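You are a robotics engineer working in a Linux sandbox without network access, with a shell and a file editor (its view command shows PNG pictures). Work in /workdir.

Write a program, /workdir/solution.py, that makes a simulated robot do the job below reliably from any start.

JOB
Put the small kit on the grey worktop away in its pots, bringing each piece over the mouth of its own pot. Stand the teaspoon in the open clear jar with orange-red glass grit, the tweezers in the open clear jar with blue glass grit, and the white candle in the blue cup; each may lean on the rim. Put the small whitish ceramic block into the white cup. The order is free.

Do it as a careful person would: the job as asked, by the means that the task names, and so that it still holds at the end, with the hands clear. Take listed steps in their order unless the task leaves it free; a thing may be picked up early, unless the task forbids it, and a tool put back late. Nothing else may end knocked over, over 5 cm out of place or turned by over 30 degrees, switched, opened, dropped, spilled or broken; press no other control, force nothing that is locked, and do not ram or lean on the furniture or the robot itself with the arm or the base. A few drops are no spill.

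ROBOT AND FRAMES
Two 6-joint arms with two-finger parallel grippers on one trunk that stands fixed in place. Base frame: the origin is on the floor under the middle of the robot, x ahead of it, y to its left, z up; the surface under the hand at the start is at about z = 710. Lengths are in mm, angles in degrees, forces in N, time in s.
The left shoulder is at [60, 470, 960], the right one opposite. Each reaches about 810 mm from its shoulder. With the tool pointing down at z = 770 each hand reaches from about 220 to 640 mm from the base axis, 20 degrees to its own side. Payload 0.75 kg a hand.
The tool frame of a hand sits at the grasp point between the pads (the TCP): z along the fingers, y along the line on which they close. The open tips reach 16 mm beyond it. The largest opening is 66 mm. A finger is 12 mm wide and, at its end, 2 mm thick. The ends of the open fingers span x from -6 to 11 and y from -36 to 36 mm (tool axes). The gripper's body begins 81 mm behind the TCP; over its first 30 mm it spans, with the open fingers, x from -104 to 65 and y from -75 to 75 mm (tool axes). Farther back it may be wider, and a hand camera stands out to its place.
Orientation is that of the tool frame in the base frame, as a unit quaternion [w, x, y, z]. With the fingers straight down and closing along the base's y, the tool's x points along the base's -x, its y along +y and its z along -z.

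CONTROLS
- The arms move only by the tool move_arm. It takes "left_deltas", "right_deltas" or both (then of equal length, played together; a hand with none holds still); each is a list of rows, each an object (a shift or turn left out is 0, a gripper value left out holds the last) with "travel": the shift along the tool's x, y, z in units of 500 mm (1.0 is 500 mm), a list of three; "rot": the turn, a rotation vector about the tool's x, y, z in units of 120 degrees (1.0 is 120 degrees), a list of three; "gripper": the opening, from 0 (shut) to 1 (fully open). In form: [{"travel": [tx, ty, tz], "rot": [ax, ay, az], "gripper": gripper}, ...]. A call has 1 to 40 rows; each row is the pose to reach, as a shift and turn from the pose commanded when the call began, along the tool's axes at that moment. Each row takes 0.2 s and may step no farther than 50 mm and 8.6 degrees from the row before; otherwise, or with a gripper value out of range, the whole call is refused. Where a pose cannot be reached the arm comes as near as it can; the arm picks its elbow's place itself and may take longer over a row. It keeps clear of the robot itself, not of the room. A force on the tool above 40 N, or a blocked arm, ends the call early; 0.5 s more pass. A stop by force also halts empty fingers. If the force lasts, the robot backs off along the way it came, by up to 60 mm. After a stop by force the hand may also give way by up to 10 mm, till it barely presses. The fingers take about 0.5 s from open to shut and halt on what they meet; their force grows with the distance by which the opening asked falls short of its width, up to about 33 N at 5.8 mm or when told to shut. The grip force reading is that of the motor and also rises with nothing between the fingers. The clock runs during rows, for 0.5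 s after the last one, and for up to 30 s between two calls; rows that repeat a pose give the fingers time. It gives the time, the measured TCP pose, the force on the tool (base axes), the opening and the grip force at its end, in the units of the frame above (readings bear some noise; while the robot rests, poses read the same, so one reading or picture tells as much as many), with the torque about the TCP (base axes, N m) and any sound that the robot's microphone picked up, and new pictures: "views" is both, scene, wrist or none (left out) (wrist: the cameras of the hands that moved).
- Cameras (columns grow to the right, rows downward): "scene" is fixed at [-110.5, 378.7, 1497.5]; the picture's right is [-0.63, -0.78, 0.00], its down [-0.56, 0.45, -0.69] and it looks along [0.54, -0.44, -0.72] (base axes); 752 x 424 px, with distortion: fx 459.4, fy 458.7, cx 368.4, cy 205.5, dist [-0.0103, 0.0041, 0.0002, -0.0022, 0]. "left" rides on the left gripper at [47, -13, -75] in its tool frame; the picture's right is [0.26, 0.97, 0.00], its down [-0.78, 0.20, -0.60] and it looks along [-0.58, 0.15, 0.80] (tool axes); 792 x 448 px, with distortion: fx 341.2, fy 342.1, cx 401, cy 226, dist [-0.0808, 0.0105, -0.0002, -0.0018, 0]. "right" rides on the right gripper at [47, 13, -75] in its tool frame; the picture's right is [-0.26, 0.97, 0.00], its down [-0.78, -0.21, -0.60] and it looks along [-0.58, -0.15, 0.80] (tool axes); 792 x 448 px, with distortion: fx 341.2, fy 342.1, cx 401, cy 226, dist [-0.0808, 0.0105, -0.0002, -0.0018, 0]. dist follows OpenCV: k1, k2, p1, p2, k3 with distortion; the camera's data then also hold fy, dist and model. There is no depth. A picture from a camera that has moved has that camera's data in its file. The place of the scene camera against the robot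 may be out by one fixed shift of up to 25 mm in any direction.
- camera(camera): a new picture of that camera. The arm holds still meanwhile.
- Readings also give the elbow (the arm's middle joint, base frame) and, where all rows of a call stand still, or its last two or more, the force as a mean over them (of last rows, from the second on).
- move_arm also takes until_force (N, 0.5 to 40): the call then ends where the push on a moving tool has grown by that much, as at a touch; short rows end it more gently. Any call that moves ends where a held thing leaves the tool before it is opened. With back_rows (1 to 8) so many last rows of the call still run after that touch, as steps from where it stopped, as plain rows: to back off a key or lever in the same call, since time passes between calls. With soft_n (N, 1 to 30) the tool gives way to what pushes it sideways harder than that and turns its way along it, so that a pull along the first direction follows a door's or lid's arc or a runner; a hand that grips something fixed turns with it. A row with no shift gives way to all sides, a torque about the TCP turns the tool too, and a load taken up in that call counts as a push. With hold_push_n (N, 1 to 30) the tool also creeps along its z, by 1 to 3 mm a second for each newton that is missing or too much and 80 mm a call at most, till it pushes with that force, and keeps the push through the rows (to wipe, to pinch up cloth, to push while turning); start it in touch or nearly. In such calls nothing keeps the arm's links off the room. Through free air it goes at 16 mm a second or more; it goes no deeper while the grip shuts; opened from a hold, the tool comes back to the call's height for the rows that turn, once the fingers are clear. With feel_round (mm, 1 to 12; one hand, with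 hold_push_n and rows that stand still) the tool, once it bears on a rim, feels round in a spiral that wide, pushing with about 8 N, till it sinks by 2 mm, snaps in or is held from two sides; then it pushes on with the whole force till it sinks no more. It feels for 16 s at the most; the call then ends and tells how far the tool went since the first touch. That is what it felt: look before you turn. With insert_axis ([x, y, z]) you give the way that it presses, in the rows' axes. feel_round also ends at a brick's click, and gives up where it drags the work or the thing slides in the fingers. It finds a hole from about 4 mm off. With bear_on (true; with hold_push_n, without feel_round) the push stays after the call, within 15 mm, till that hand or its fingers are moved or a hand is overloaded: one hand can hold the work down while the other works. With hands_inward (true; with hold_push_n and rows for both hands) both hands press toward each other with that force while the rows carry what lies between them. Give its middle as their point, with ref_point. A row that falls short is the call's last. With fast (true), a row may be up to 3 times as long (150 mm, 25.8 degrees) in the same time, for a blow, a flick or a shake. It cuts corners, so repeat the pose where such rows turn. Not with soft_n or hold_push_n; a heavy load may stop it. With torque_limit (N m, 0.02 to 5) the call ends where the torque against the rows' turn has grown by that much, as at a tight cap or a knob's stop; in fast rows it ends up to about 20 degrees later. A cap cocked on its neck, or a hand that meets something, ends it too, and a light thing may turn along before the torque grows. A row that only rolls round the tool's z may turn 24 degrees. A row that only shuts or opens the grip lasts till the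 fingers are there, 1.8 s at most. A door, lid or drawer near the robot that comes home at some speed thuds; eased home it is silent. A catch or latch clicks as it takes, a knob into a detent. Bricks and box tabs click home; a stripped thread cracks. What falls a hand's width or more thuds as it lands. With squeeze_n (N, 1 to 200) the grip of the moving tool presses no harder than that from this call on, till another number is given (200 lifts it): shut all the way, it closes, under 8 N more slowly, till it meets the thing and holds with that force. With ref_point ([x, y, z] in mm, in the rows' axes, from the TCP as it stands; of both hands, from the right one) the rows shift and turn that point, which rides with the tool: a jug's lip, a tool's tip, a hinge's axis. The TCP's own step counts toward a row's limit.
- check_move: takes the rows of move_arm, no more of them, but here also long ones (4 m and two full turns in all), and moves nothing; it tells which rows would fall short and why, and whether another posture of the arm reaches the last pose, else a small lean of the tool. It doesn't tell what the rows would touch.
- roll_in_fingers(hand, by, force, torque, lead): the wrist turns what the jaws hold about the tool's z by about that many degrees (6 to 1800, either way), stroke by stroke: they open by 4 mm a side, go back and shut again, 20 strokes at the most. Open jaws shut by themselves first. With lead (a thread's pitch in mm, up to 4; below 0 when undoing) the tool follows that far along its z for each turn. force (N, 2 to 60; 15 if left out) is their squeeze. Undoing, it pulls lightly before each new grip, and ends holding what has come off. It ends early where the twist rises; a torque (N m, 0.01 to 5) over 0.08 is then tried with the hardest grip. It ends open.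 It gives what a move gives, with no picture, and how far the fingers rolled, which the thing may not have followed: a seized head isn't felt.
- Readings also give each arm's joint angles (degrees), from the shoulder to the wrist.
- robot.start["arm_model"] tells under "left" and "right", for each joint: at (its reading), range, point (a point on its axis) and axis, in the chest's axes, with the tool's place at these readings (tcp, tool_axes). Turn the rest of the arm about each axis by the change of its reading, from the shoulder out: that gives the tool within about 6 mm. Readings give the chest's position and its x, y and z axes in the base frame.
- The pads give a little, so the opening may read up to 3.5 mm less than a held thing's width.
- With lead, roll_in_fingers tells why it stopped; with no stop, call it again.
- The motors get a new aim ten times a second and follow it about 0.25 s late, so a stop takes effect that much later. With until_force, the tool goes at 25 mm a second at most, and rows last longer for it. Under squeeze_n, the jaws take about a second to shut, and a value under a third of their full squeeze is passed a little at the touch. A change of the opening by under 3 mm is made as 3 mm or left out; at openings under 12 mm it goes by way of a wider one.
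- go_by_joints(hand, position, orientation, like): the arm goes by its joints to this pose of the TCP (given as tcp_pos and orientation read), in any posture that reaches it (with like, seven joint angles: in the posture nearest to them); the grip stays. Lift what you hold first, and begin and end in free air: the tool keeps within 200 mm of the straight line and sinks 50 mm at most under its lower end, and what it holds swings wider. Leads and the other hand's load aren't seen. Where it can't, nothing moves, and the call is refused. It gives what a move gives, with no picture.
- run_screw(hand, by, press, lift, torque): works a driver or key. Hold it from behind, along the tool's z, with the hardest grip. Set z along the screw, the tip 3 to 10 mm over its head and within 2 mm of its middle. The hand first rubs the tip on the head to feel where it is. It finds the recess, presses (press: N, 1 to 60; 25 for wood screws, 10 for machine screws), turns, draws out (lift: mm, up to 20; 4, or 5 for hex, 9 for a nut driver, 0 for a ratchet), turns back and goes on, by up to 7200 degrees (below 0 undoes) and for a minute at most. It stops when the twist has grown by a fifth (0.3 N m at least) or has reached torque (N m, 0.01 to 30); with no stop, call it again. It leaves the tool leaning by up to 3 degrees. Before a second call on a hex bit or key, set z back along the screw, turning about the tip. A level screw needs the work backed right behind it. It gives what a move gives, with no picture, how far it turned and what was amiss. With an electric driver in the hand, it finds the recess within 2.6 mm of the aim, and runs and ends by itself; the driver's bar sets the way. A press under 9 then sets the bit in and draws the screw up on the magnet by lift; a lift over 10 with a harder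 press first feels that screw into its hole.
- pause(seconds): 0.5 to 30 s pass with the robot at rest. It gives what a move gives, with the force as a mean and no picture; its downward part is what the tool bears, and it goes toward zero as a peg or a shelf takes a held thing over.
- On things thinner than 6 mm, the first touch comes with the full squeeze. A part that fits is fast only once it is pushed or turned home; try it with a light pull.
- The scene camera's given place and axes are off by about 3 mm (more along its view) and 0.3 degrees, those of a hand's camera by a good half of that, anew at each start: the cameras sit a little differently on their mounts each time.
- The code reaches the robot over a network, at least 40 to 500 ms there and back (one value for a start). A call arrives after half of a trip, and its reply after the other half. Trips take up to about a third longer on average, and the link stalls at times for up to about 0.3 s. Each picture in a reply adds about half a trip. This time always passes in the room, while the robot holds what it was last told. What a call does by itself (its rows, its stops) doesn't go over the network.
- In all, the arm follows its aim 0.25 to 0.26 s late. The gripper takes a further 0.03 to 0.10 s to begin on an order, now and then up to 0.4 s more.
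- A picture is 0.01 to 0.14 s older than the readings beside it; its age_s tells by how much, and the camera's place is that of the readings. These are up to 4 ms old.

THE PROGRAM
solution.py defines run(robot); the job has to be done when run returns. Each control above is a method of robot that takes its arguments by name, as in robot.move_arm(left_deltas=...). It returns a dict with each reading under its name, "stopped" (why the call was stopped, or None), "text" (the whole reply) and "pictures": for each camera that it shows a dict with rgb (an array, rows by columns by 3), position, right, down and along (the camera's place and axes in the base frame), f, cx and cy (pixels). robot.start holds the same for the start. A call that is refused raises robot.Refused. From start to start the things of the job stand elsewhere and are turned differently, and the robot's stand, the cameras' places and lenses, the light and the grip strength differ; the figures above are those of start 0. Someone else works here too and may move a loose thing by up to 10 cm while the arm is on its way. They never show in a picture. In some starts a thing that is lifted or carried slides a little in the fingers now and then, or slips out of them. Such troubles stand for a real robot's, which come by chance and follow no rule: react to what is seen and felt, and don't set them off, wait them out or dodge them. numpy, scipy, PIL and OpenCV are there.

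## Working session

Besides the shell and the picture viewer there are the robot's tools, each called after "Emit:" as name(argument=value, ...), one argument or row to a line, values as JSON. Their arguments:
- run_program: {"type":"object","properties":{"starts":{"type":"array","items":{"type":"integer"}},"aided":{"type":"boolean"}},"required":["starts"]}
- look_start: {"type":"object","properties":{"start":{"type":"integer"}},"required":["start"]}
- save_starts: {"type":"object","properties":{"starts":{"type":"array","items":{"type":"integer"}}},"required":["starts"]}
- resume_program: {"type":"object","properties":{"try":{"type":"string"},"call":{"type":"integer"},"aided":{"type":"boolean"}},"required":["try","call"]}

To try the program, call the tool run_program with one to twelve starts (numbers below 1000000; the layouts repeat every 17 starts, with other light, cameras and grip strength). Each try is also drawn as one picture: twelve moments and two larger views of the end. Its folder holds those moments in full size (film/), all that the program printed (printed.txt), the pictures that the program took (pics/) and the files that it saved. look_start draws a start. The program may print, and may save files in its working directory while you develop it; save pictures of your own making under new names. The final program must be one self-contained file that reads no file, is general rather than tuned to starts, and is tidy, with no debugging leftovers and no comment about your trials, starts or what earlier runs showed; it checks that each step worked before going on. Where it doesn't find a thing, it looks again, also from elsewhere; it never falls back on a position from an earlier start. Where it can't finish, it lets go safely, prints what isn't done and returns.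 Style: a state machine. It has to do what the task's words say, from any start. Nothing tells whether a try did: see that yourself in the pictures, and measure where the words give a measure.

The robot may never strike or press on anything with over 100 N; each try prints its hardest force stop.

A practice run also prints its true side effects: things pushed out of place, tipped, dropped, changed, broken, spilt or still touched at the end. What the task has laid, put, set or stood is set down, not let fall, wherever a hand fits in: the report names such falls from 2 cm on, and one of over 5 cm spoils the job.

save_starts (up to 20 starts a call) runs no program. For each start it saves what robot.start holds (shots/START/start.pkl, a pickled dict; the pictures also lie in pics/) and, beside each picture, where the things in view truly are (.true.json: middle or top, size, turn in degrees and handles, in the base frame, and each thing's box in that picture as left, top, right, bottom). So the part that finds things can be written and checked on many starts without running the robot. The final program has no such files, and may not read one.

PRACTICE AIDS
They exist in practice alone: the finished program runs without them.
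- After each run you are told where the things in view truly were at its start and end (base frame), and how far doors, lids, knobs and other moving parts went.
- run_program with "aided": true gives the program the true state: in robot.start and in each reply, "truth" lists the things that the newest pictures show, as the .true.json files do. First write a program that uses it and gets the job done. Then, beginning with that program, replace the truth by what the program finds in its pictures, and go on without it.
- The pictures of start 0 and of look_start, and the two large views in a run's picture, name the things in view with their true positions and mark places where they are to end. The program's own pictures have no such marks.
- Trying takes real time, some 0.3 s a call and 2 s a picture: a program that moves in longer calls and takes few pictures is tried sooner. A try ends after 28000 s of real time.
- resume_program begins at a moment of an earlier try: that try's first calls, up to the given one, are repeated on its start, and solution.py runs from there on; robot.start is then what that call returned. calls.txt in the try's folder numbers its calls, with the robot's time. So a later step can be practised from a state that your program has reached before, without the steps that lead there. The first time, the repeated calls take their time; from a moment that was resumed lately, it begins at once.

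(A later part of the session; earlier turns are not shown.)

```bash
cd /workdir && cat src/p45_sight.py src/p35_shape.py
```

```text
# ------------------------------------------------------------------ finding things

class Sheet:
    """A view redrawn on a plane, in log colours. The plane's normal is the third axis."""

    STEP = 1.5

    def __init__(self, view, origin, axes, size):
        self.origin, self.axes = origin, axes
        self.eye = (view.pos - origin) @ axes
        rows, columns = np.indices([int(side / self.STEP) for side in size]) * self.STEP
        self.points = origin + rows[..., None] * axes[:, 0] + columns[..., None] * axes[:, 1]
        local = (self.points - view.pos) @ view.rot
        pixels = view.pixels(local).astype(np.float32)
        blur = np.clip(0.3 * self.STEP * view.focal[0] / abs(self.eye[2]), 0.5, 2.0)
        rgb = cv2.GaussianBlur(view.rgb.astype(np.float32), None, blur)
        self.colour = np.log(cv2.remap(rgb, pixels, None, cv2.INTER_LINEAR, borderMode=cv2.BORDER_REPLICATE) + 8)
        self.shown = cv2.remap(view.free, pixels, None, cv2.INTER_NEAREST) > 0
        self.shown &= (local[..., 2] > 20) & (norm(local) < 3 * abs(self.eye[2]))
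        self.valid, self.cues = self.shown, {}

    def cells(self, points):
        """Where the camera sees points against the plane, as row and column."""
        offset = (points - self.origin) @ self.axes - self.eye
        depth = np.maximum(-offset[..., 2:] / self.eye[2], 0.05)
        return (self.eye[:2] + offset[..., :2] / depth) / self.STEP

    def sample(self, values, points):
        """A map's values where points of shape (n, m, 3) are seen; 0 where they are hidden."""
        image = (self.valid * values).astype(np.float32)
        cells = self.cells(points)[..., ::-1].astype(np.float32)
        return np.concatenate([cv2.remap(image, cells[k:k + 30000], None, cv2.INTER_LINEAR)
                               for k in range(0, len(cells), 30000)])

    def hide(self, solids):
        self.valid = self.shown & ~self.silhouette(solids, 4)

    def silhouette(self, solids, margin=0.0):
        mask = np.zeros(self.shown.shape, np.uint8)
        for solid in solids:
            hull = cv2.convexHull(np.round(16 * self.cells(solid)[:, ::-1]).astype(np.int32))
            cv2.fillConvexPoly(mask, hull, 1, shift=4)
            if margin:
                cv2.polylines(mask, [hull], True, 1, int(2 * margin / self.STEP), shift=4)
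        return mask > 0

    def relief(self, values, reach):
        """The values less the median of the valid cells within reach; a chequer cancels the others."""
        low = values[self.valid].min(initial=9)
        chequer = 255 * (np.indices(self.valid.shape).sum(0) % 2)[..., None]
        levels = np.where(self.valid[..., None], np.clip((values - low) * 60, 1, 254).round(), chequer)
        median = cv2.medianBlur(levels.astype(np.uint8), 2 * int(reach / self.STEP) + 1)
        return values - low - cv2.blur(median.astype(np.float32), (6, 6)).reshape(values.shape) / 60


def ramp(values, low, high):
    return np.clip((values - low) / (high - low), 0, 1)


def find_furniture(bench, points, views):
    """The shelves' front from the feature points, and the worktop's edge from its step in brightness."""
    high = points[(points[:, 2] > TABLE_Z + 140) & (abs(points[:, 1]) < bench.HALF_WIDTH) & (points[:, 0] > 450)]
    if len(high) < 20:
        raise Trouble("the shelves were not found")
    bench.shelf_x = np.percentile(high[:, 0], 3)
    front = bench.shelf_x - 402
    steps = []
    for view in views:
        sheet = Sheet(view, np.array([front, -500, TABLE_Z]), np.eye(3), (52, 1000))
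        light, both = sheet.colour.mean(2), sheet.shown[2:] & sheet.shown[:-2]
        steps.append(np.ma.array(np.minimum(abs(light[2:] - light[:-2]), 0.4), mask=~both))
    bench.edge_x = front + Sheet.STEP * (1 + np.ma.concatenate(steps, 1).mean(1).argmax())


def worktop_sheet(bench, view):
    """A view on the worktop's plane, with a map from 0 to 1 for each cue."""
    front = bench.edge_x + 6
    sheet = Sheet(view, np.array([front, -bench.HALF_WIDTH, TABLE_Z]), np.eye(3),
                  (bench.shelf_x - 5 - front, 2 * bench.HALF_WIDTH))
    contrast = sheet.relief(sheet.colour, 75)
    light = contrast.mean(2)
    fine = sheet.relief(light[..., None], 21)[..., 0]
    shade = np.clip(light, -0.6, 0)
    red = contrast[..., 0] - contrast[..., 1] + 0.1 * shade
    yellow = contrast[..., 1] - contrast[..., 2] + 0.05 * shade
    label = ramp(light, 0.15, 0.3) / 2
    bright = np.maximum(ramp(light, 0.1, 0.3), ramp(yellow - abs(red) / 3, 0.025, 0.065))
    sheet.cues = {
        "orange": np.maximum(ramp(red, 0.25, 0.45), label),
        "blue": np.maximum(ramp(-yellow, 0.06, 0.14) * ramp(-red, 0.05, 0.12), label),
        "teal": ramp(-red, 0.05, 0.12) * ramp(yellow, -0.14, -0.07),
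        "pale": bright * ramp(red, -0.17, -0.13) * ramp(-red, -0.25, -0.15),
        "light": ramp(light, -1.3, 1.3),
        "black": ramp(-light, 0.6, 1.1),
        "metal": np.maximum(ramp(yellow + red / 2, 0.04, 0.1), ramp(abs(fine), 0.1, 0.3))}
    return sheet


def match(sheets, shape, pos, rot, pars, count=None):
    """How well the shape fits at each of these poses; `count` thins out its sample points.

    A point scores nothing if hidden, else from -1 to 1 less the par of inner or of outer points.
    """
    total = np.zeros(len(pos))
    points = sum(len(inner) for _, inner, _ in shape.samples)
    stride = 1 if count is None else points // count | 1
    for cue, inner, outer in shape.samples:
        weights, offsets = ((1, -1), (0, 0)) if cue == "light" else ((1, -0.5), pars)
        for local, weight, par in zip((inner, outer), weights, offsets):
            world = carried(local[::stride], pos, rot).astype(np.float32)
            for sheet in sheets:
                total += sheet.sample(weight * (2 * sheet.cues[cue] - 1) - abs(weight) * par, world).sum(1)
    return total * stride / points


def judge(sheets, shape, pos, rot):
    """By how much the shape stands out from its surroundings (0 to 1), and how many times it is seen."""
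    solids, cues = shape.solids(pos, rot), sorted({cue for cue, _ in shape.parts if cue})
    points = carried(np.concatenate([inner for _, inner, _ in shape.samples]), pos, rot)
    sums = np.zeros((len(cues), 4))
    for sheet in sheets:
        around = ~sheet.silhouette(solids, 3) & sheet.valid
        for k, cue in enumerate(cues):
            own = [solid for solid, part in zip(solids, shape.parts) if part[0] == cue]
            inside = sheet.cues[cue][sheet.silhouette(own) & sheet.valid]
            outside = sheet.cues[cue][sheet.silhouette(own, 11) & around]
            sums[k] += inside.sum(), len(inside), outside.sum(), len(outside)
    contrast = sums[:, 0] / (sums[:, 1] + 10) - sums[:, 2] / (sums[:, 3] + 10)
    weight = np.minimum(sums[:, 1], 100)
    return contrast @ weight / (weight.sum() + 1e-9), sum(sheet.sample(1, points[None]).mean() for sheet in sheets)


def climb(score, start, spans, rounds=4):
    """The best values near `start`, by grids that shrink round the best point."""
    steps = grid(*[np.linspace(-span, span, 7 if span else 1) for span in spans])
    steps = steps[np.argsort(norm(steps), kind="stable")]
    for k in range(rounds):
        values = start + steps * 0.4 ** k
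        start = values[np.argmax(score(values))]
    return start


def on_worktop(places):
    """Poses for rows of x, y and yaw."""
    return places * [1, 1, 0] + TABLE_Z * UP, euler("Z", places[..., 2])


@dataclass
class Sighting:
    """A place (x, y, yaw) with its match, its contrast and the number of times it is seen."""
    place: np.ndarray
    score: float
    contrast: float
    seen: float

    def merit(self, views):
        return self.contrast * min(1, self.seen / min(1.2, 0.6 * views))


def refine(sheets, shape, place, span, stay=0.0):
    """The best place within `span` mm and degrees; `stay` is the cost of straying that far."""
    def score(places):
        return match(sheets, shape, *on_worktop(places), (0.6, 0.6)) - stay * norm((places - place) / span) ** 2

    best = climb(score, place, (span, span, span if shape.turn else 0))
    return Sighting(best, score(best[None])[0], *judge(sheets, shape, *on_worktop(best)))


def search(sheets, shape):
    """The best place of the shape anywhere in the sheets."""
    spots = sheets[0].points[::2, ::2].reshape(-1, 3)
    cue, inner, _ = shape.samples[-1]
    middle = (spots + inner.mean(0) * UP).astype(np.float32)
    votes = sum(sheet.sample(2 * sheet.cues[cue] - 1, middle.reshape(-1, 1, 3))[:, 0] for sheet in sheets)
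    spots = spots[np.argsort(-votes)[:min(1500, (votes > -0.3).sum() + 1)]]
    yaws = np.arange(0, max(shape.turn, 1), 6.0)
    places = np.c_[np.repeat(spots[:, :2], len(yaws), 0), np.tile(yaws, len(spots))]
    rots = np.tile(euler("Z", yaws), (len(spots), 1, 1))
    scores = match(sheets, shape, np.repeat(spots, len(yaws), 0), rots, (0, 1), 30)
    found = []
    for _ in range(3):
        best = places[np.argmax(scores)]
        scores[(norm(places[:, :2] - best[:2]) < 25) & (abs(wrap(places[:, 2] - best[2])) < 100)] = -99
        found.append(refine(sheets, shape, best, 6))
    best = max(found, key=lambda sighting: sighting.merit(len(sheets)))
    turned = refine(sheets, shape, best.place + [0, 0, shape.turn / 2], 6)
    return max(best, turned, key=lambda sighting: sighting.score)


def hide_others(bench, sheets, thing):
    solids = [solid for other in bench.things if other is not thing and other.pos is not None
              for solid in other.solids()]
    for sheet in sheets:
        sheet.hide(solids)


def find(bench, sheets, thing):
    """Search the sheets for a thing in each of its forms; note its place and return True if it's there."""
    hide_others(bench, sheets, thing)
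    sightings = [search(sheets, form["shape"]) for form in thing.forms]
    merits = [sighting.merit(len(sheets)) for sighting in sightings]
    best = np.argmax(merits)
    note("find", thing.name, best, sightings[best].place, np.array([(s.score, 10 * s.contrast, s.seen) for s in sightings]).ravel())  #dev
    if merits[best] < thing.CONTRAST:
        return False
    vars(thing).update(thing.forms[best])
    thing.put(sightings[best].place)
    return True


def recheck(bench, sheet, thing):
    """The sighting of a thing near its known place in one sheet, and whether it seems to have moved."""
    hide_others(bench, [sheet], thing)
    place = np.r_[thing.pos[:2], thing.yaw]
    sighting = refine([sheet], thing.shape, place, 9, 0.12)
    if sighting.seen < thing.SEEN:
        return None, False
    shifts = grid(np.arange(-100, 101, 4), np.arange(-100, 101, 4), (0,)) @ euler("Z", thing.yaw).T
    rivals = np.r_[[sighting.place], sighting.place + shifts[norm(shifts) > 15]]
    scores = match([sheet], thing.shape, *on_worktop(rivals), (0.3, 0.6))
    note("recheck", thing.name, sighting.place - place, sighting.contrast, float(sighting.seen), float(scores[1:].max() - scores[0]))  #dev
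    EXTRA["re"] = norm(sighting.place - place), sighting.contrast, sighting.seen, scores[1:].max() - scores[0]  #dev
    return sighting, sighting.contrast < 0.25 or scores.max() > scores[0] + 0.04


def change_sheet(before, after, middle, normal):
    """The upright plane through `middle`; its cues mark what differs between the two views."""
    across = np.cross(UP, normal)
    frame = middle - 170 * across - 210 * UP, np.array([across, UP, normal]).T, (340, 420)
    old, sheet = Sheet(before, *frame), Sheet(after, *frame)
    sheet.valid = sheet.shown = sheet.shown & old.shown
    changed = ramp(norm(sheet.relief(sheet.colour - old.colour, 45)), 0.1, 0.3)
    sheet.cues = dict.fromkeys(("pale", "black", "metal"), changed)
    return sheet


def fit_upright(sheet, piece, pos, rot, pivot, spans):
    """Fit a piece that is about upright, by a swing about the pivot, a slide down and a side shift.

    Returns the motion as a turn and a shift, the piece's contrast and how much of it is seen.
    """
    across, _, normal = sheet.axes.T
    shape = piece.profile or piece.shape

    def motion(values):
        turn = turn_matrix(values[..., :1] * normal)
        shift = (turn @ (-pivot - values[..., 1:2] * UP)[..., None])[..., 0]
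        return turn, pivot + shift + values[..., 2:] * across

    def score(values):
        turn, shift = motion(values)
        return match([sheet], shape, turn @ pos + shift, turn @ rot, (0.2, 0.6)) - 0.04 * norm(values / spans) ** 2

    values = grid(*[np.arange(-span, span + 1, step) for span, step in zip(spans, (2, 6, 4))])
    best = climb(score, values[np.argmax(score(values))], (2, 4, 3))
    turn, shift = motion(best)
    note("upright", best, *map(float, judge([sheet], shape, turn @ pos + shift, turn @ rot)))  #dev
    return turn, shift, *judge([sheet], shape, turn @ pos + shift, turn @ rot)


# ------------------------------------------------------------------ shapes

@dataclass
class Shape:
    """How a thing looks. The origin is its middle on the worktop, and x points to its foot.

    `parts` are convex solids, each with the cue that marks it in a picture. `samples` are
    points just inside and outside the outline, by cue. It looks the same after `turn` degrees.
    """
    turn: float
    parts: list
    samples: list

    def solids(self, pos, rot):
        return [carried(part, pos, rot) for _, part in self.parts]


def lofted(turn, *runs):
    """A shape from runs of cross-sections, each run headed by its cue."""
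    parts = [(cue, np.concatenate(pair)) for cue, *cuts in runs for pair in zip(cuts, cuts[1:])]
    samples = []
    for cue, *cuts in runs:
        skin = [np.linspace(a, b, int(norm(a - b).max() / 7) + 1, endpoint=False)
                for a, b in zip(cuts, cuts[1:])]
        skin = np.concatenate(skin + [cuts[-1][None]])
        spine = skin.mean(1, keepdims=True)
        halo = skin + 4 * unit(skin - spine)
        ends = [skin[i] + 4 * unit(spine[i] - spine[j]) for i, j in ((0, 1), (-1, -2))]
        inner = np.concatenate([skin - 0.7 * unit(skin - spine), spine], 1).reshape(-1, 3)
        samples.append((cue, inner, np.concatenate([halo.reshape(-1, 3)] + ends)))
    return Shape(turn, parts, samples)


def oval(x, half_width, low, high):
    a = np.radians(np.arange(6) * 60.0)
    return np.c_[np.full(6, x), half_width * np.cos(a), (low + high + (high - low) * np.sin(a)) / 2]


def block_looks(turn, length, height):
    """A block on the worktop is known by its top face, as its sides may be grey; held, by its outline."""
    def outline(z, grow=0.0):
        corners = np.array([(1, 1), (-1, 1), (-1, -1), (1, -1)]) * [length / 2 + grow, 13 + grow]
        edge = np.linspace(corners, np.roll(corners, 1, 0), 8, endpoint=False).reshape(-1, 2)
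        return np.c_[edge, np.full(len(edge), z)]

    parts = [("pale", outline(height)), (None, np.r_[outline(0), outline(height)])]
    samples = [("light", outline(height, -1.5), outline(height, 1.5)), ("pale", outline(height, -4), outline(height, 6))]
    return dict(shape=Shape(turn, parts, samples), profile=lofted(turn, ("pale", outline(0), outline(height))))


def cup_shape(cue):
    return lofted(0, (cue, ring(0 * UP, 30, 16), ring(55 * UP, 37, 16)))


def grit_shape(cue):
    return lofted(0, (cue, ring(5 * UP, 30, 24), ring(16 * UP, 29, 24)))


def rod(*runs):
    """A long shape from runs of ovals, with extra samples that pin down its ends."""
    shape = lofted(360, *[(cue, *[oval(*cut) for cut in cuts]) for cue, *cuts in runs])
    for (cue, *cuts), end, outward in ((runs[0], 0, -1), (runs[-1], -1, 1)):
        xs, half_widths, lows, highs = np.array(cuts, float).T
        back, side = grid(np.arange(1.0, 12.0, 1.5), (-0.7, 0, 0.7)).T
        x = xs[end] - outward * back
        level = np.interp(x, xs, (lows + highs) / 2)
        inner = np.c_[x, side * np.interp(x, xs, half_widths), level]
        beyond = np.c_[xs[end] + outward * back, side * half_widths[end], level]
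        beside = np.c_[x, np.sign(side) * (np.interp(x, xs, half_widths) + 3), level][side != 0]
        shape.samples.insert(0, (cue, inner, np.r_[beyond, beside]))
    return shape


TWEEZERS = rod(("black", (-79, 8.5, 0, 2), (-64, 8.5, 0, 2), (-58, 4, 0, 2), (-37, 4, 0, 2)),
               ("metal", (-34, 4, 0, 3), (-10, 5.5, 0, 4), (25, 5.5, 0, 5), (70, 1.5, 0, 7)))
SPOON = rod(("metal", (-69, 4, 0, 3), (21, 2.5, 11, 13), (27, 7, 8, 13), (36, 13, 2, 12), (50, 14, 0, 11),
             (61, 11, 3, 10), (69, 4, 7, 9)))
CANDLE = rod(("pale", (-69, 2, 7, 11), (-59, 9, 0, 18), (67, 9, 0, 18)))
```

```bash
cd /workdir && cat src/p50_plan.py src/p40_bench.py
```

```text
# ------------------------------------------------------------------ planning

LEAN, OPENING, PENALTY = 3, 5, 6
GOOD_MERIT = 9.0


@dataclass
class Hold:
    """How a piece sits in a hand, in tool axes: its frame, its foot and the way from top to foot."""
    piece: Piece
    pos: np.ndarray
    rot: np.ndarray
    foot: np.ndarray
    axis: np.ndarray

    @property
    def radius(self):
        return self.piece.width / 2

    def points(self):
        return self.foot - np.linspace(0, self.piece.span, 9)[:, None] * self.axis

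    def moved(self, turn, shift):
        return Hold(self.piece, turn @ self.pos + shift, turn @ self.rot, turn @ self.foot + shift, turn @ self.axis)

    def upright(self, foot, yaw):
        """The tool's pose that stands the piece on this point."""
        tilt = np.degrees(np.arctan2(self.axis[0], self.axis[2]))
        rot = euler("Z", yaw) @ TOOL_DOWN @ euler("Y", -tilt)
        return foot - rot @ self.foot, rot


@dataclass
class Plan:
    """A straight move down, as postures from its top to its end, and how good it is."""
    merit: float = -np.inf
    arm: Arm = None
    postures: np.ndarray = None
    grip: np.ndarray = None
    shifting: bool = False


def grasp_poses(piece, grips, middle=None, yaw=None):
    """The tool's poses for grips, and the foot and axis of the piece in the base frame.

    A grip is a row of: which end is the foot, the distance from the foot, the tool's tilt toward
    the foot, its lean to the side, whether it is turned half round, the opening and a penalty.
    """
    middle, yaw = (piece.pos, piece.yaw) if middle is None else (middle, yaw)
    end, reach, tilt, lean, flip, opening, _ = np.moveaxis(grips, -1, 0)
    yaw = yaw + end * (90 if piece.standing else 180)
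    rot = euler("Z", yaw + 180) @ TOOL_DOWN @ euler("XYZ", lean, tilt, 180 * flip)
    if piece.standing:
        return middle + reach[..., None] * UP, rot, middle, -UP
    axis = heading(yaw)
    foot = middle + axis * piece.length / 2 + UP * piece.height / 2
    tips = carried(FINGERTIPS + np.multiply.outer(opening / 2, FINGERTIPS * [0, 1, 0]), np.zeros(3), rot)
    pos = foot - reach[..., None] * axis - tips.mean(-2)
    pos[..., 2] = TABLE_Z - tips[..., 2].min(-1)
    return pos, rot, foot, axis


def hold_for(piece, grip):
    pos, rot, foot, axis = grasp_poses(piece, grip, UP * TABLE_Z, 0.0)
    return Hold(piece, (UP * TABLE_Z - pos) @ rot, rot.T, (foot - pos) @ rot, axis @ rot)


def rate(bench, arm, pos, rot, height, opening, ignore):
    """Merits and postures for straight moves down to these poses from `height` above them.

    The merit is the clearance in mm, less some points for a posture near a joint's stop,
    a stretched elbow or a straight wrist.
    """
    line = pos[:, None] + np.array([height, height / 2, 0])[:, None] * UP
    q = np.stack([arm.solve(line, rot[:, None], branch) for branch in (1, -1)], 1)
    with np.errstate(invalid="ignore"):
        bend = np.minimum(abs(q[..., 4]), abs(q[..., 4] - arm.zero[4]))
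        ease = np.min([arm.leeway(q) - 4, 2 * (bend - 8), q[..., 2] - arm.crank - 22], 0).min(-1)
        ease = np.minimum(ease, 30 - abs(np.diff(q, axis=2)).max((2, 3)))
        ease = np.nan_to_num(ease, nan=-1.0) - 1e-3 * abs(np.nan_to_num(q[:, :, 0, 3]))
    branch = np.argmax(np.minimum(ease, 16) - abs(np.nan_to_num(q[:, :, 0, 3])) / 30 - 99 * (ease < 0), 1)
    q, ease = q[np.arange(len(q)), branch], ease[np.arange(len(q)), branch]
    gap = np.zeros(len(q))
    if (ease > 0).any():
        opening = np.broadcast_to(opening, len(q))[ease > 0, None]
        gap[ease > 0] = bench.clearance(arm, q[ease > 0], opening, ignore=ignore, others=[arm.partner.home]).min(-1)
    merit = np.minimum(gap, 20) + 0.1 * np.minimum(gap, 50) + 0.3 * np.minimum(ease - 16, 0)
    return np.where(gap > 3, merit, -np.inf), q


def rate_grips(bench, arm, piece, grips, middle=None, yaw=None):
    pos, rot, _, _ = grasp_poses(piece, grips, middle, yaw)
    merit, q = rate(bench, arm, pos, rot, HOVER, grips[:, OPENING], [piece])
    return merit - grips[:, PENALTY], q


def plan_place(bench, arm, hold, yaws=np.arange(0.0, 360.0, 10.0)):
    """From over the pot's mouth down to its floor."""
    piece, pot = hold.piece, hold.piece.pot
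    depth = pot.floor + piece.drop
    pos, rot = hold.upright(pot.pos + depth * UP, yaws)
    merit, q = rate(bench, arm, pos, rot, pot.height + OVER_RIM - depth, piece.gape,
                    [piece, pot] if piece.standing else [piece])
    return Plan(merit.max(), arm, q[np.argmax(merit)])


def plan_pick(bench, piece):
    """The best pick, judged together with the placing that its hold allows."""
    best = Plan()
    for arm in bench.arms:
        merits, postures = rate_grips(bench, arm, piece, piece.grips)
        for k in np.argsort(-merits):
            if merits[k] <= best.merit:
                break
            grip = piece.grips[k]
            merit = min(merits[k], plan_place(bench, arm, hold_for(piece, grip)).merit - grip[PENALTY])
            if merit > best.merit:
                best = Plan(merit, arm, postures[k], grip)
    return best


def plan_shift(bench, piece):
    """The best pick that only serves to lay the piece elsewhere."""
    plans = []
    for arm in bench.arms:
        merits, postures = rate_grips(bench, arm, piece, piece.shifts)
        k = np.argmax(merits)
        plans.append(Plan(merits[k], arm, postures[k], piece.shifts[k], shifting=True))
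    return max(plans, key=lambda plan: plan.merit)


def plan_grip(bench, piece):
    """A pick that leads straight to the pot if there is a good one, else the better of the two kinds."""
    direct = plan_pick(bench, piece)
    if direct.merit >= GOOD_MERIT:
        return direct
    shift = plan_shift(bench, piece)
    return shift if shift.merit - 3 - 4 * piece.shifted > direct.merit else direct


def plan_lay(bench, arm, piece, grip):
    """Where to lay a held piece so that it can be gripped well; also returns its place and yaw."""
    spots = grid(np.arange(bench.edge_x + 50, bench.shelf_x - 60, 35), np.arange(-525, 526, 35),
                 np.arange(0, 360, 30))
    middle, yaw = np.c_[spots[:, :2], np.full(len(spots), TABLE_Z)], spots[:, 2]
    body = middle[:, None] + heading(yaw)[:, None] * np.linspace(-0.5, 0.5, 5)[:, None] * piece.length
    room = np.minimum(bench.distance(body, [piece]), body[..., 0] - bench.edge_x).min(1)
    cost = norm(middle - arm.pos) / 40 + np.maximum(70 - room, 0) / 5
    keep = [k for k in np.argsort(cost) if room[k] > 30][:400]
    middle, yaw, cost = middle[keep], yaw[keep], cost[keep]
    merits, postures = rate_grips(bench, arm, piece, np.tile(grip, (len(keep), 1)), middle, yaw)
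    again = np.full(len(keep), -np.inf)
    for other, flip in itertools.product(bench.arms, (0, 1)):
        best = np.r_[piece.grips[0, :4], flip, piece.grips[0, OPENING], 0]
        placing = plan_place(bench, other, hold_for(piece, best)).merit
        if placing > 10:
            picking, _ = rate_grips(bench, other, piece, np.tile(best, (len(keep), 1)), middle, yaw)
            again = np.maximum(again, np.minimum(picking, placing))
    total = np.minimum(merits + grip[PENALTY], 18) + np.clip(again, -20, 22) - cost
    if not np.isfinite(total).any():
        raise Trouble(f"no spot to lay the {piece.name}")
    k = np.argmax(total)
    return Plan(merits[k], arm, postures[k], grip), middle[k], yaw[k]


def plan_watch(bench, placing, piece):
    """Postures, best first, from which the other hand sees the pot and the piece over it from the side."""
    holder, arm, pot = placing.arm, placing.arm.partner, piece.pot
    heights = np.linspace(0, pot.height + OVER_RIM + piece.span, 6)
    sights = np.r_[pot.pos + heights[:, None] * UP, ring(pot.pos, pot.width / 2, 4)]
    turn, distance, slope, spin, nod = grid(np.arange(0, 360, 15), (250, 310, 380), (24, 38),
                                            np.arange(0, 360, 45), (8, 22)).T
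    gaze = euler("ZYZ", turn, 90 + slope, spin) @ euler("X", -nod)
    eye = pot.pos + heights[-1] / 2 * UP - distance[:, None] * euler("ZY", turn, 90 + slope)[..., 2]
    rot = gaze @ arm.camera.tool_rot.T
    pos = eye - rot @ arm.camera.tool_pos
    pixels = arm.camera.pixels((sights - eye[:, None]) @ gaze).astype(np.float32)
    shown = cv2.remap(arm.camera.free, pixels, None, cv2.INTER_NEAREST).mean(1)
    aside = abs(unit(pot.pos + heights[-1] / 2 * UP - eye) @ holder.pose_at(placing.postures[0])[1][:, 1])
    ranked = []
    for branch in (1, -1):
        q = arm.solve(pos, rot, branch)
        good = np.flatnonzero((arm.leeway(q) > 4) & (shown > 0.65) & (aside > 0.45))
        if not len(good):
            continue
        q = q[good]
        gap = bench.clearance(arm, q, FULL_OPENING, others=[holder.q, *placing.postures])
        rays = sights + np.linspace(0.05, 0.8, 8)[:, None, None, None] * (eye[good, None] - sights)
        room = np.min([bench.distance(rays, [pot]), ball_gaps(rays, 0, all_balls(holder, holder.q))], 0)
        merit = (np.minimum(gap, 50) + np.minimum(arm.leeway(q), 15) + 100 * shown[good] * (room.min(0) > 5).mean(1)
                 + 60 * np.minimum(aside[good], 0.75) - abs(q[:, 3]) / 10 - distance[good] / 20)
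        ranked += zip(merit[gap > 20], q[gap > 20])
    return [q for _, q in sorted(ranked, key=lambda entry: -entry[0])]


def route(bench, arm, goal):
    """Postures that lead to the goal through free air, by way of up to two others."""
    def gaps(a, b):
        q = np.linspace(a, b, int(abs(b - a).max() / 4) + 2)
        gap = bench.clearance(arm, q, arm.opening, arm.hold)
        return np.minimum(gap, arm.pose_at(q)[0][:, 2] - TABLE_Z - 40)

    if arm.leeway(goal) < 0 or gaps(goal, goal).min() < 0:
        raise Trouble(f"no room for the {arm.name} arm")
    needed = min(22, gaps(arm.q, arm.q).min() - 3, gaps(goal, goal).min() - 3)
    if gaps(arm.q, goal).min() >= needed:
        return [goal]
    chance = np.random.default_rng(0)
    spread = np.array([15, 20, 20, 30, 30, 30]) * chance.random((1500, 1)) * 2
    ways = arm.q + chance.random((1500, 1)) * (goal - arm.q) + chance.normal(size=(1500, 6)) * spread
    ways = ways[(arm.leeway(ways) > 5) & (bench.clearance(arm, ways, arm.opening, arm.hold) > needed + 5)]
    weights = np.array([3, 3, 3, 1, 1, 0.5])
    ways = ways[np.argsort(norm((ways - arm.q) * weights) + norm((ways - goal) * weights))]
    firsts, lasts = [], []
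    for way in ways[:250]:
        first, last = gaps(arm.q, way).min() >= needed, gaps(way, goal).min() >= needed
        if first and last:
            return [way, goal]
        firsts += [way] * int(first)
        lasts += [way] * int(last)
    for a, b in itertools.product(firsts[:12], lasts[:12]):
        if gaps(a, b).min() >= needed:
            return [a, b, goal]
    raise Trouble(f"no free way for the {arm.name} arm")


def travel(bench, arm, goal):
    for way in route(bench, arm, goal):
        legs = int((abs(way - arm.q) / [35, 35, 35, 70, 60, 100]).max()) + 1
        for q in np.linspace(arm.q, way, legs + 1)[1:]:
            arm.swing(q)


def park(bench, arm):
    if abs(arm.q - arm.home).max() > 4:
        travel(bench, arm, arm.home)


def rise(bench, arm):
    """Lift the hand straight up till it is in free air, as far as the arm reaches."""
    line = arm.pos + np.arange(0.0, 170.0, 8.0)[:, None] * UP
    way = arm.solve(line, arm.rot, np.sign(arm.q[4]))
    way = way[np.cumprod(arm.leeway(way) > 0) > 0]
    free = (bench.clearance(arm, way, arm.opening, arm.hold) > 18) & (line[:len(way), 2] > TABLE_Z + HOVER)
    arm.follow(way[1:np.argmax(free) + 1 if free.any() else None])


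def grip_table(ends, reaches, tilts, leans, openings, weights, penalty=0.0):
    """All grips of these values. Each list begins with its best; straying from it costs by the weights."""
    rows = grid(ends, reaches, tilts, leans, (0, 1), openings)
    return np.c_[rows, abs(rows - rows[0])[:, [1, 2, 3, 5]] @ weights + penalty]


def make_things():
    """The pieces, in the order in which they are put away, and the pots."""
    orange = Pot("jar with orange-red grit", grit_shape("orange"), 67, 67, 114, mouth=29, floor=9)
    blue = Pot("jar with blue grit", grit_shape("blue"), 67, 67, 114, mouth=29, floor=9)
    blue_cup = Pot("blue cup", cup_shape("teal"), 76, 76, 56, mouth=33, floor=4)
    white_cup = Pot("white cup", cup_shape("pale"), 76, 76, 56, mouth=33, floor=4)
    steep, tilts, leans = (15, 10, 20, 25, 30), (0, -8, 8, -16, 16, -24, 24, -32, 32), (0, -10, 10, -20, 20)
    tweezers = Piece(
        "tweezers", TWEEZERS, 159, 18, 5, pot=blue, girth=(2, 18),
        grips=np.r_[grip_table((0,), (124,), steep, (0,), (28,), (0, 0.2, 0, 0)),
                    grip_table((0,), (150,), steep, (0,), (33,), (0, 0.2, 0, 0), 4),
                    grip_table((1,), (128,), steep, (0,), (28,), (0, 0.2, 0, 0), 5)],
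        shifts=np.r_[grip_table((0,), (90, 75, 65, 55, 42), tilts, leans, (30, 22), (0.03, 0.08, 0.3, 0.15)),
                     grip_table((0,), (122, 105), tilts, (0,), (30, 21), (0, 0.08, 0, 0.15), 1)])
    teaspoon = Piece(
        "teaspoon", SPOON, 140, 29, 14, pot=orange, girth=(2, 12),
        grips=grip_table((0,), (127,), (25, 15, 20, 30, 35), (0,), (28,), (0, 0.2, 0, 0)),
        shifts=grip_table((0,), (70, 55, 90, 110), tilts, leans, (28, 20), (0.05, 0.08, 0.3, 0.15)))
    candle = Piece(
        "candle", CANDLE, 134, 18, 18, pot=blue_cup, girth=(13, 20),
        grips=grip_table((0,), (85, 75, 100), (25, 5, 10, 15, 20, 35), (0, -12, 12), (38,), (0.03, 0.1, 0.15, 0)),
        shifts=grip_table((0,), (65, 45, 85, 30), tilts, leans, (38, 30), (0.05, 0.08, 0.15, 0.15)))
    on_end = dict(block_looks(90, 26, 50), length=37, width=37, height=50, drop=2,
                  grips=grip_table((0, 1), (48,), tilts, (0,), (46,), (0, 0.2, 0, 0)),
                  shifts=grip_table((0, 1), (48,), tilts + (-45, 45), (0,), (46, 39), (0, 0.1, 0, 0.15)))
    on_side = dict(block_looks(180, 50, 26), length=56, width=32, height=26, drop=16,
                   grips=grip_table((0,), (28,), tilts, (0,), (46,), (0, 0.2, 0, 0)),
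                   shifts=grip_table((0,), (26,), tilts + (-45, 45), leans, (46, 39), (0, 0.1, 0.2, 0.15)))
    block = Piece("block", pot=white_cup, girth=(21, 28), standing=True, **on_end)
    block.forms = [on_end, on_side]
    return [tweezers, teaspoon, block, candle], [orange, blue, blue_cup, white_cup]


# ------------------------------------------------------------------ the things and the room

@dataclass(eq=False)
class Thing:
    """A piece or a pot. `pos` is its middle on the worktop, None while that is not known.

    `forms` hold the attributes for each way in which it may be found lying or standing.
    """
    name: str
    shape: Shape
    length: float
    width: float
    height: float
    pos: np.ndarray = None
    yaw: float = 0.0
    CONTRAST, SEEN = 0.62, 0.15

    def __post_init__(self):
        self.forms = [{"shape": self.shape}]

    def put(self, place):
        self.pos, self.yaw = np.r_[place[:2], TABLE_Z], place[2]

    def distance(self, points):
        offset = points - self.pos
        axis, half = heading(self.yaw), (self.length - self.width) / 2
        beside = offset - np.clip(offset @ axis, -half, half)[..., None] * axis
        return edge_distance(norm(beside[..., :2]) - self.width / 2, offset[..., 2] - self.height)

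    def solids(self):
        return self.shape.solids(self.pos, euler("Z", self.yaw))


@dataclass(eq=False)
class Pot(Thing):
    mouth: float = 0.0
    floor: float = 0.0
    content: Thing = None
    CONTRAST, SEEN = 0.48, 0.6

    def cone(self):
        """The height and the top radius of the room that a piece leaning in the pot may take."""
        if self.content is None or self.content.standing:
            return self.height, self.mouth
        lean = np.arctan2(1.7 * self.mouth, self.height - self.floor)
        return self.floor + self.content.span, self.content.span * np.sin(lean) - 0.4 * self.mouth

    def distance(self, points):
        top, radius = self.cone()
        offset = points - self.pos
        beside = norm(offset[..., :2]) - radius * np.minimum(offset[..., 2] / top, 1)
        return np.minimum(super().distance(points), edge_distance(beside, offset[..., 2] - top))

    def solids(self):
        top, radius = self.cone()
        rim = ring(self.pos + self.height * UP, self.width / 2)
        return [np.r_[ring(self.pos, self.width / 2), rim], np.r_[rim, ring(self.pos + top * UP, radius / 2)]]


@dataclass(eq=False)
class Piece(Thing):
    """`girth` bounds the opening of a good grip. `grips` lead straight to the pot; `shifts`
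    only serve to lay the piece elsewhere. The first of the grips is the best. A piece that is
    not `standing` is turned on end; `drop` is how far over the pot's floor it is let go."""
    pot: Pot = None
    profile: Shape = None
    girth: tuple = ()
    grips: np.ndarray = None
    shifts: np.ndarray = None
    standing: bool = False
    drop: float = 2.0
    tries: int = 0
    shifted: int = 0

    @property
    def gape(self):
        """The opening with which the fingers let it go in its pot."""
        return self.girth[1] + 18

    @property
    def span(self):
        return self.height if self.standing else self.length


def edge_distance(a, b):
    """Distance from a solid, given the distances from two of its square-meeting faces."""
    return np.hypot(np.maximum(a, 0), np.maximum(b, 0)) + np.minimum(np.maximum(a, b), 0)


def box_points(low, high, step=22.0):
    axes = [np.linspace(a, b, int(np.ceil((b - a) / step)) + 1) for a, b in zip(low, high)]
    points = grid(*axes)
    return points[((points == low) | (points == high)).any(1)]


HAND_BOXES = [box_points((-28, -77, -98), (28, 77, -73)), box_points((30, -25, -95), (66, 25, -70)),
              box_points((-115, -30, -145), (-35, 30, -90))]
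HAND_BALLS = np.array([(0, 0, -5, 42), (0, 0, -50, 62), (0, 52, -85, 42), (0, -52, -85, 42),
                       (48, 0, -82, 34), (-75, 0, -118, 58)], float)


def finger_parts(opening):
    """Corners of the convex parts of both fingers, in the tool frame."""
    blade = [(-5, -1, 19), (8, -1, 19), (-5, 2, 19), (8, 2, 19),
             (21, 0, -38), (21, 20, -38), (-22, 0, -47), (-22, 20, -47)]
    knuckle = [(x, y, z) for x, z in ((28, -44), (29, -52), (22, -66), (-24, -47), (-24, -66))
               for y in (0, 25)]
    return [(np.array(part) + [0, opening / 2, 0]) * [1, side, 1]
            for part in (blade, knuckle) for side in (1, -1)]


def hand_points(opening):
    """Points on the hand's skin; `opening` may be an array."""
    points, sides = [], []
    for z in np.arange(17.0, -70.0, -12.0):
        back, front, thick = (np.interp(-z, (-17, 42), ends) for ends in ((-4, -25), (7, 28), (2, 22)))
        for x in (back, (back + front) / 2, front):
            points += [(x, side * y, z) for side in (1, -1) for y in (0, thick)]
            sides += [(0, side / 2, 0) for side in (1, 1, -1, -1)]
    body = np.concatenate(HAND_BOXES)
    return np.r_[points, body] + np.multiply.outer(opening, np.r_[sides, 0 * body])


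def arm_balls(arm, q):
    """Centres and radii of balls that cover the upper arm, the forearm and the wrist."""
    elbow, wrist, tcp, _ = arm.links(q)
    spots = ([(arm.shoulder, elbow, t) for t in (0.6, 0.8, 1.0)]
             + [(elbow, wrist, t) for t in (0.2, 0.4, 0.6, 0.8, 1.0)]
             + [(wrist, tcp, t) for t in (0.2, 0.4)])
    return np.stack([a + t * (b - a) for a, b, t in spots], -2), np.array([55.0] * 4 + [45.0] * 6)


def all_balls(arm, q):
    centres, radii = arm_balls(arm, q)
    return (np.concatenate([centres, carried(HAND_BALLS[:, :3], *arm.pose_at(q))], -2),
            np.r_[radii, HAND_BALLS[:, 3]])


def arm_parts(arm, q, opening):
    """Convex sets of points that together cover the arm and its hand."""
    ball = unit(grid(*[(-1, 0, 1)] * 3))
    return ([carried(part, *arm.pose_at(q)) for part in finger_parts(opening) + HAND_BOXES]
            + [centre + radius * ball for centre, radius in zip(*arm_balls(arm, q))])


def ball_gaps(points, radii, balls):
    """For each point with its radius, the gap to the nearest of the balls."""
    return (norm(points[..., None, :] - balls[0]) - balls[1]).min(-1) - radii


class Bench:
    """What is known of the room, and how near a posture of an arm comes to it."""

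    PLATE_X, PLATE_Z, HALF_WIDTH = 178.0, 838.0, 660.0

    def __init__(self, arms, things):
        self.arms, self.things = arms, things
        self.shelf_x, self.edge_x = np.inf, None

    def with_only(self, things):
        bench = Bench(self.arms, things)
        bench.shelf_x, bench.edge_x = self.shelf_x, self.edge_x
        return bench

    def plate_distance(self, points):
        return edge_distance(points[..., 0] - self.PLATE_X, points[..., 2] - self.PLATE_Z)

    def distance(self, points, ignore=()):
        """Distance from the shelves, the robot's plate and the things; not from the worktop."""
        x, y, z = np.moveaxis(points, -1, 0)
        distances = [self.shelf_x - x, self.plate_distance(points),
                     edge_distance(self.HALF_WIDTH - abs(y), z - 1050)]
        distances += [thing.distance(points) for thing in self.things
                      if thing.pos is not None and thing not in ignore]
        return np.min(distances, 0)

    def clearance(self, arm, q, opening, load=None, ignore=(), others=None):
        """The least gap round the arm, its hand and its load, for joint values (..., 6).

        The fingertips may touch the worktop. `others` are postures of the other arm to keep
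        clear of, by default its present one.
        """
        q = np.nan_to_num(q)
        pos, rot = arm.pose_at(q)
        local = hand_points(opening)
        hand = carried(local, pos, rot)
        centres, radii = arm_balls(arm, q)
        forearm = centres[..., 3:7, :]
        gaps = [self.distance(hand, ignore), hand[..., 2] - TABLE_Z + 50 * (local[..., 2] > -20),
                self.plate_distance(carried(local, *arm.pose_at(q - arm.zero))),
                self.distance(centres, ignore) - radii, centres[..., 2] - TABLE_Z - radii,
                norm(carried(np.array([(-115.0, 0, -145)]), pos, rot) - forearm) - 50]
        balls = all_balls(arm, q)
        if load is not None:
            held = carried(load.points(), pos, rot)
            gaps += [self.distance(held, ignore) - load.radius, held[..., 2] - TABLE_Z]
            balls = (np.concatenate([balls[0], held], -2), np.r_[balls[1], [load.radius] * held.shape[-2]])
        for posture in [arm.partner.q] if others is None else others:
            gaps.append(ball_gaps(*balls, all_balls(arm.partner, posture)) - 10)
        return np.concatenate(gaps, -1).min(-1)
```

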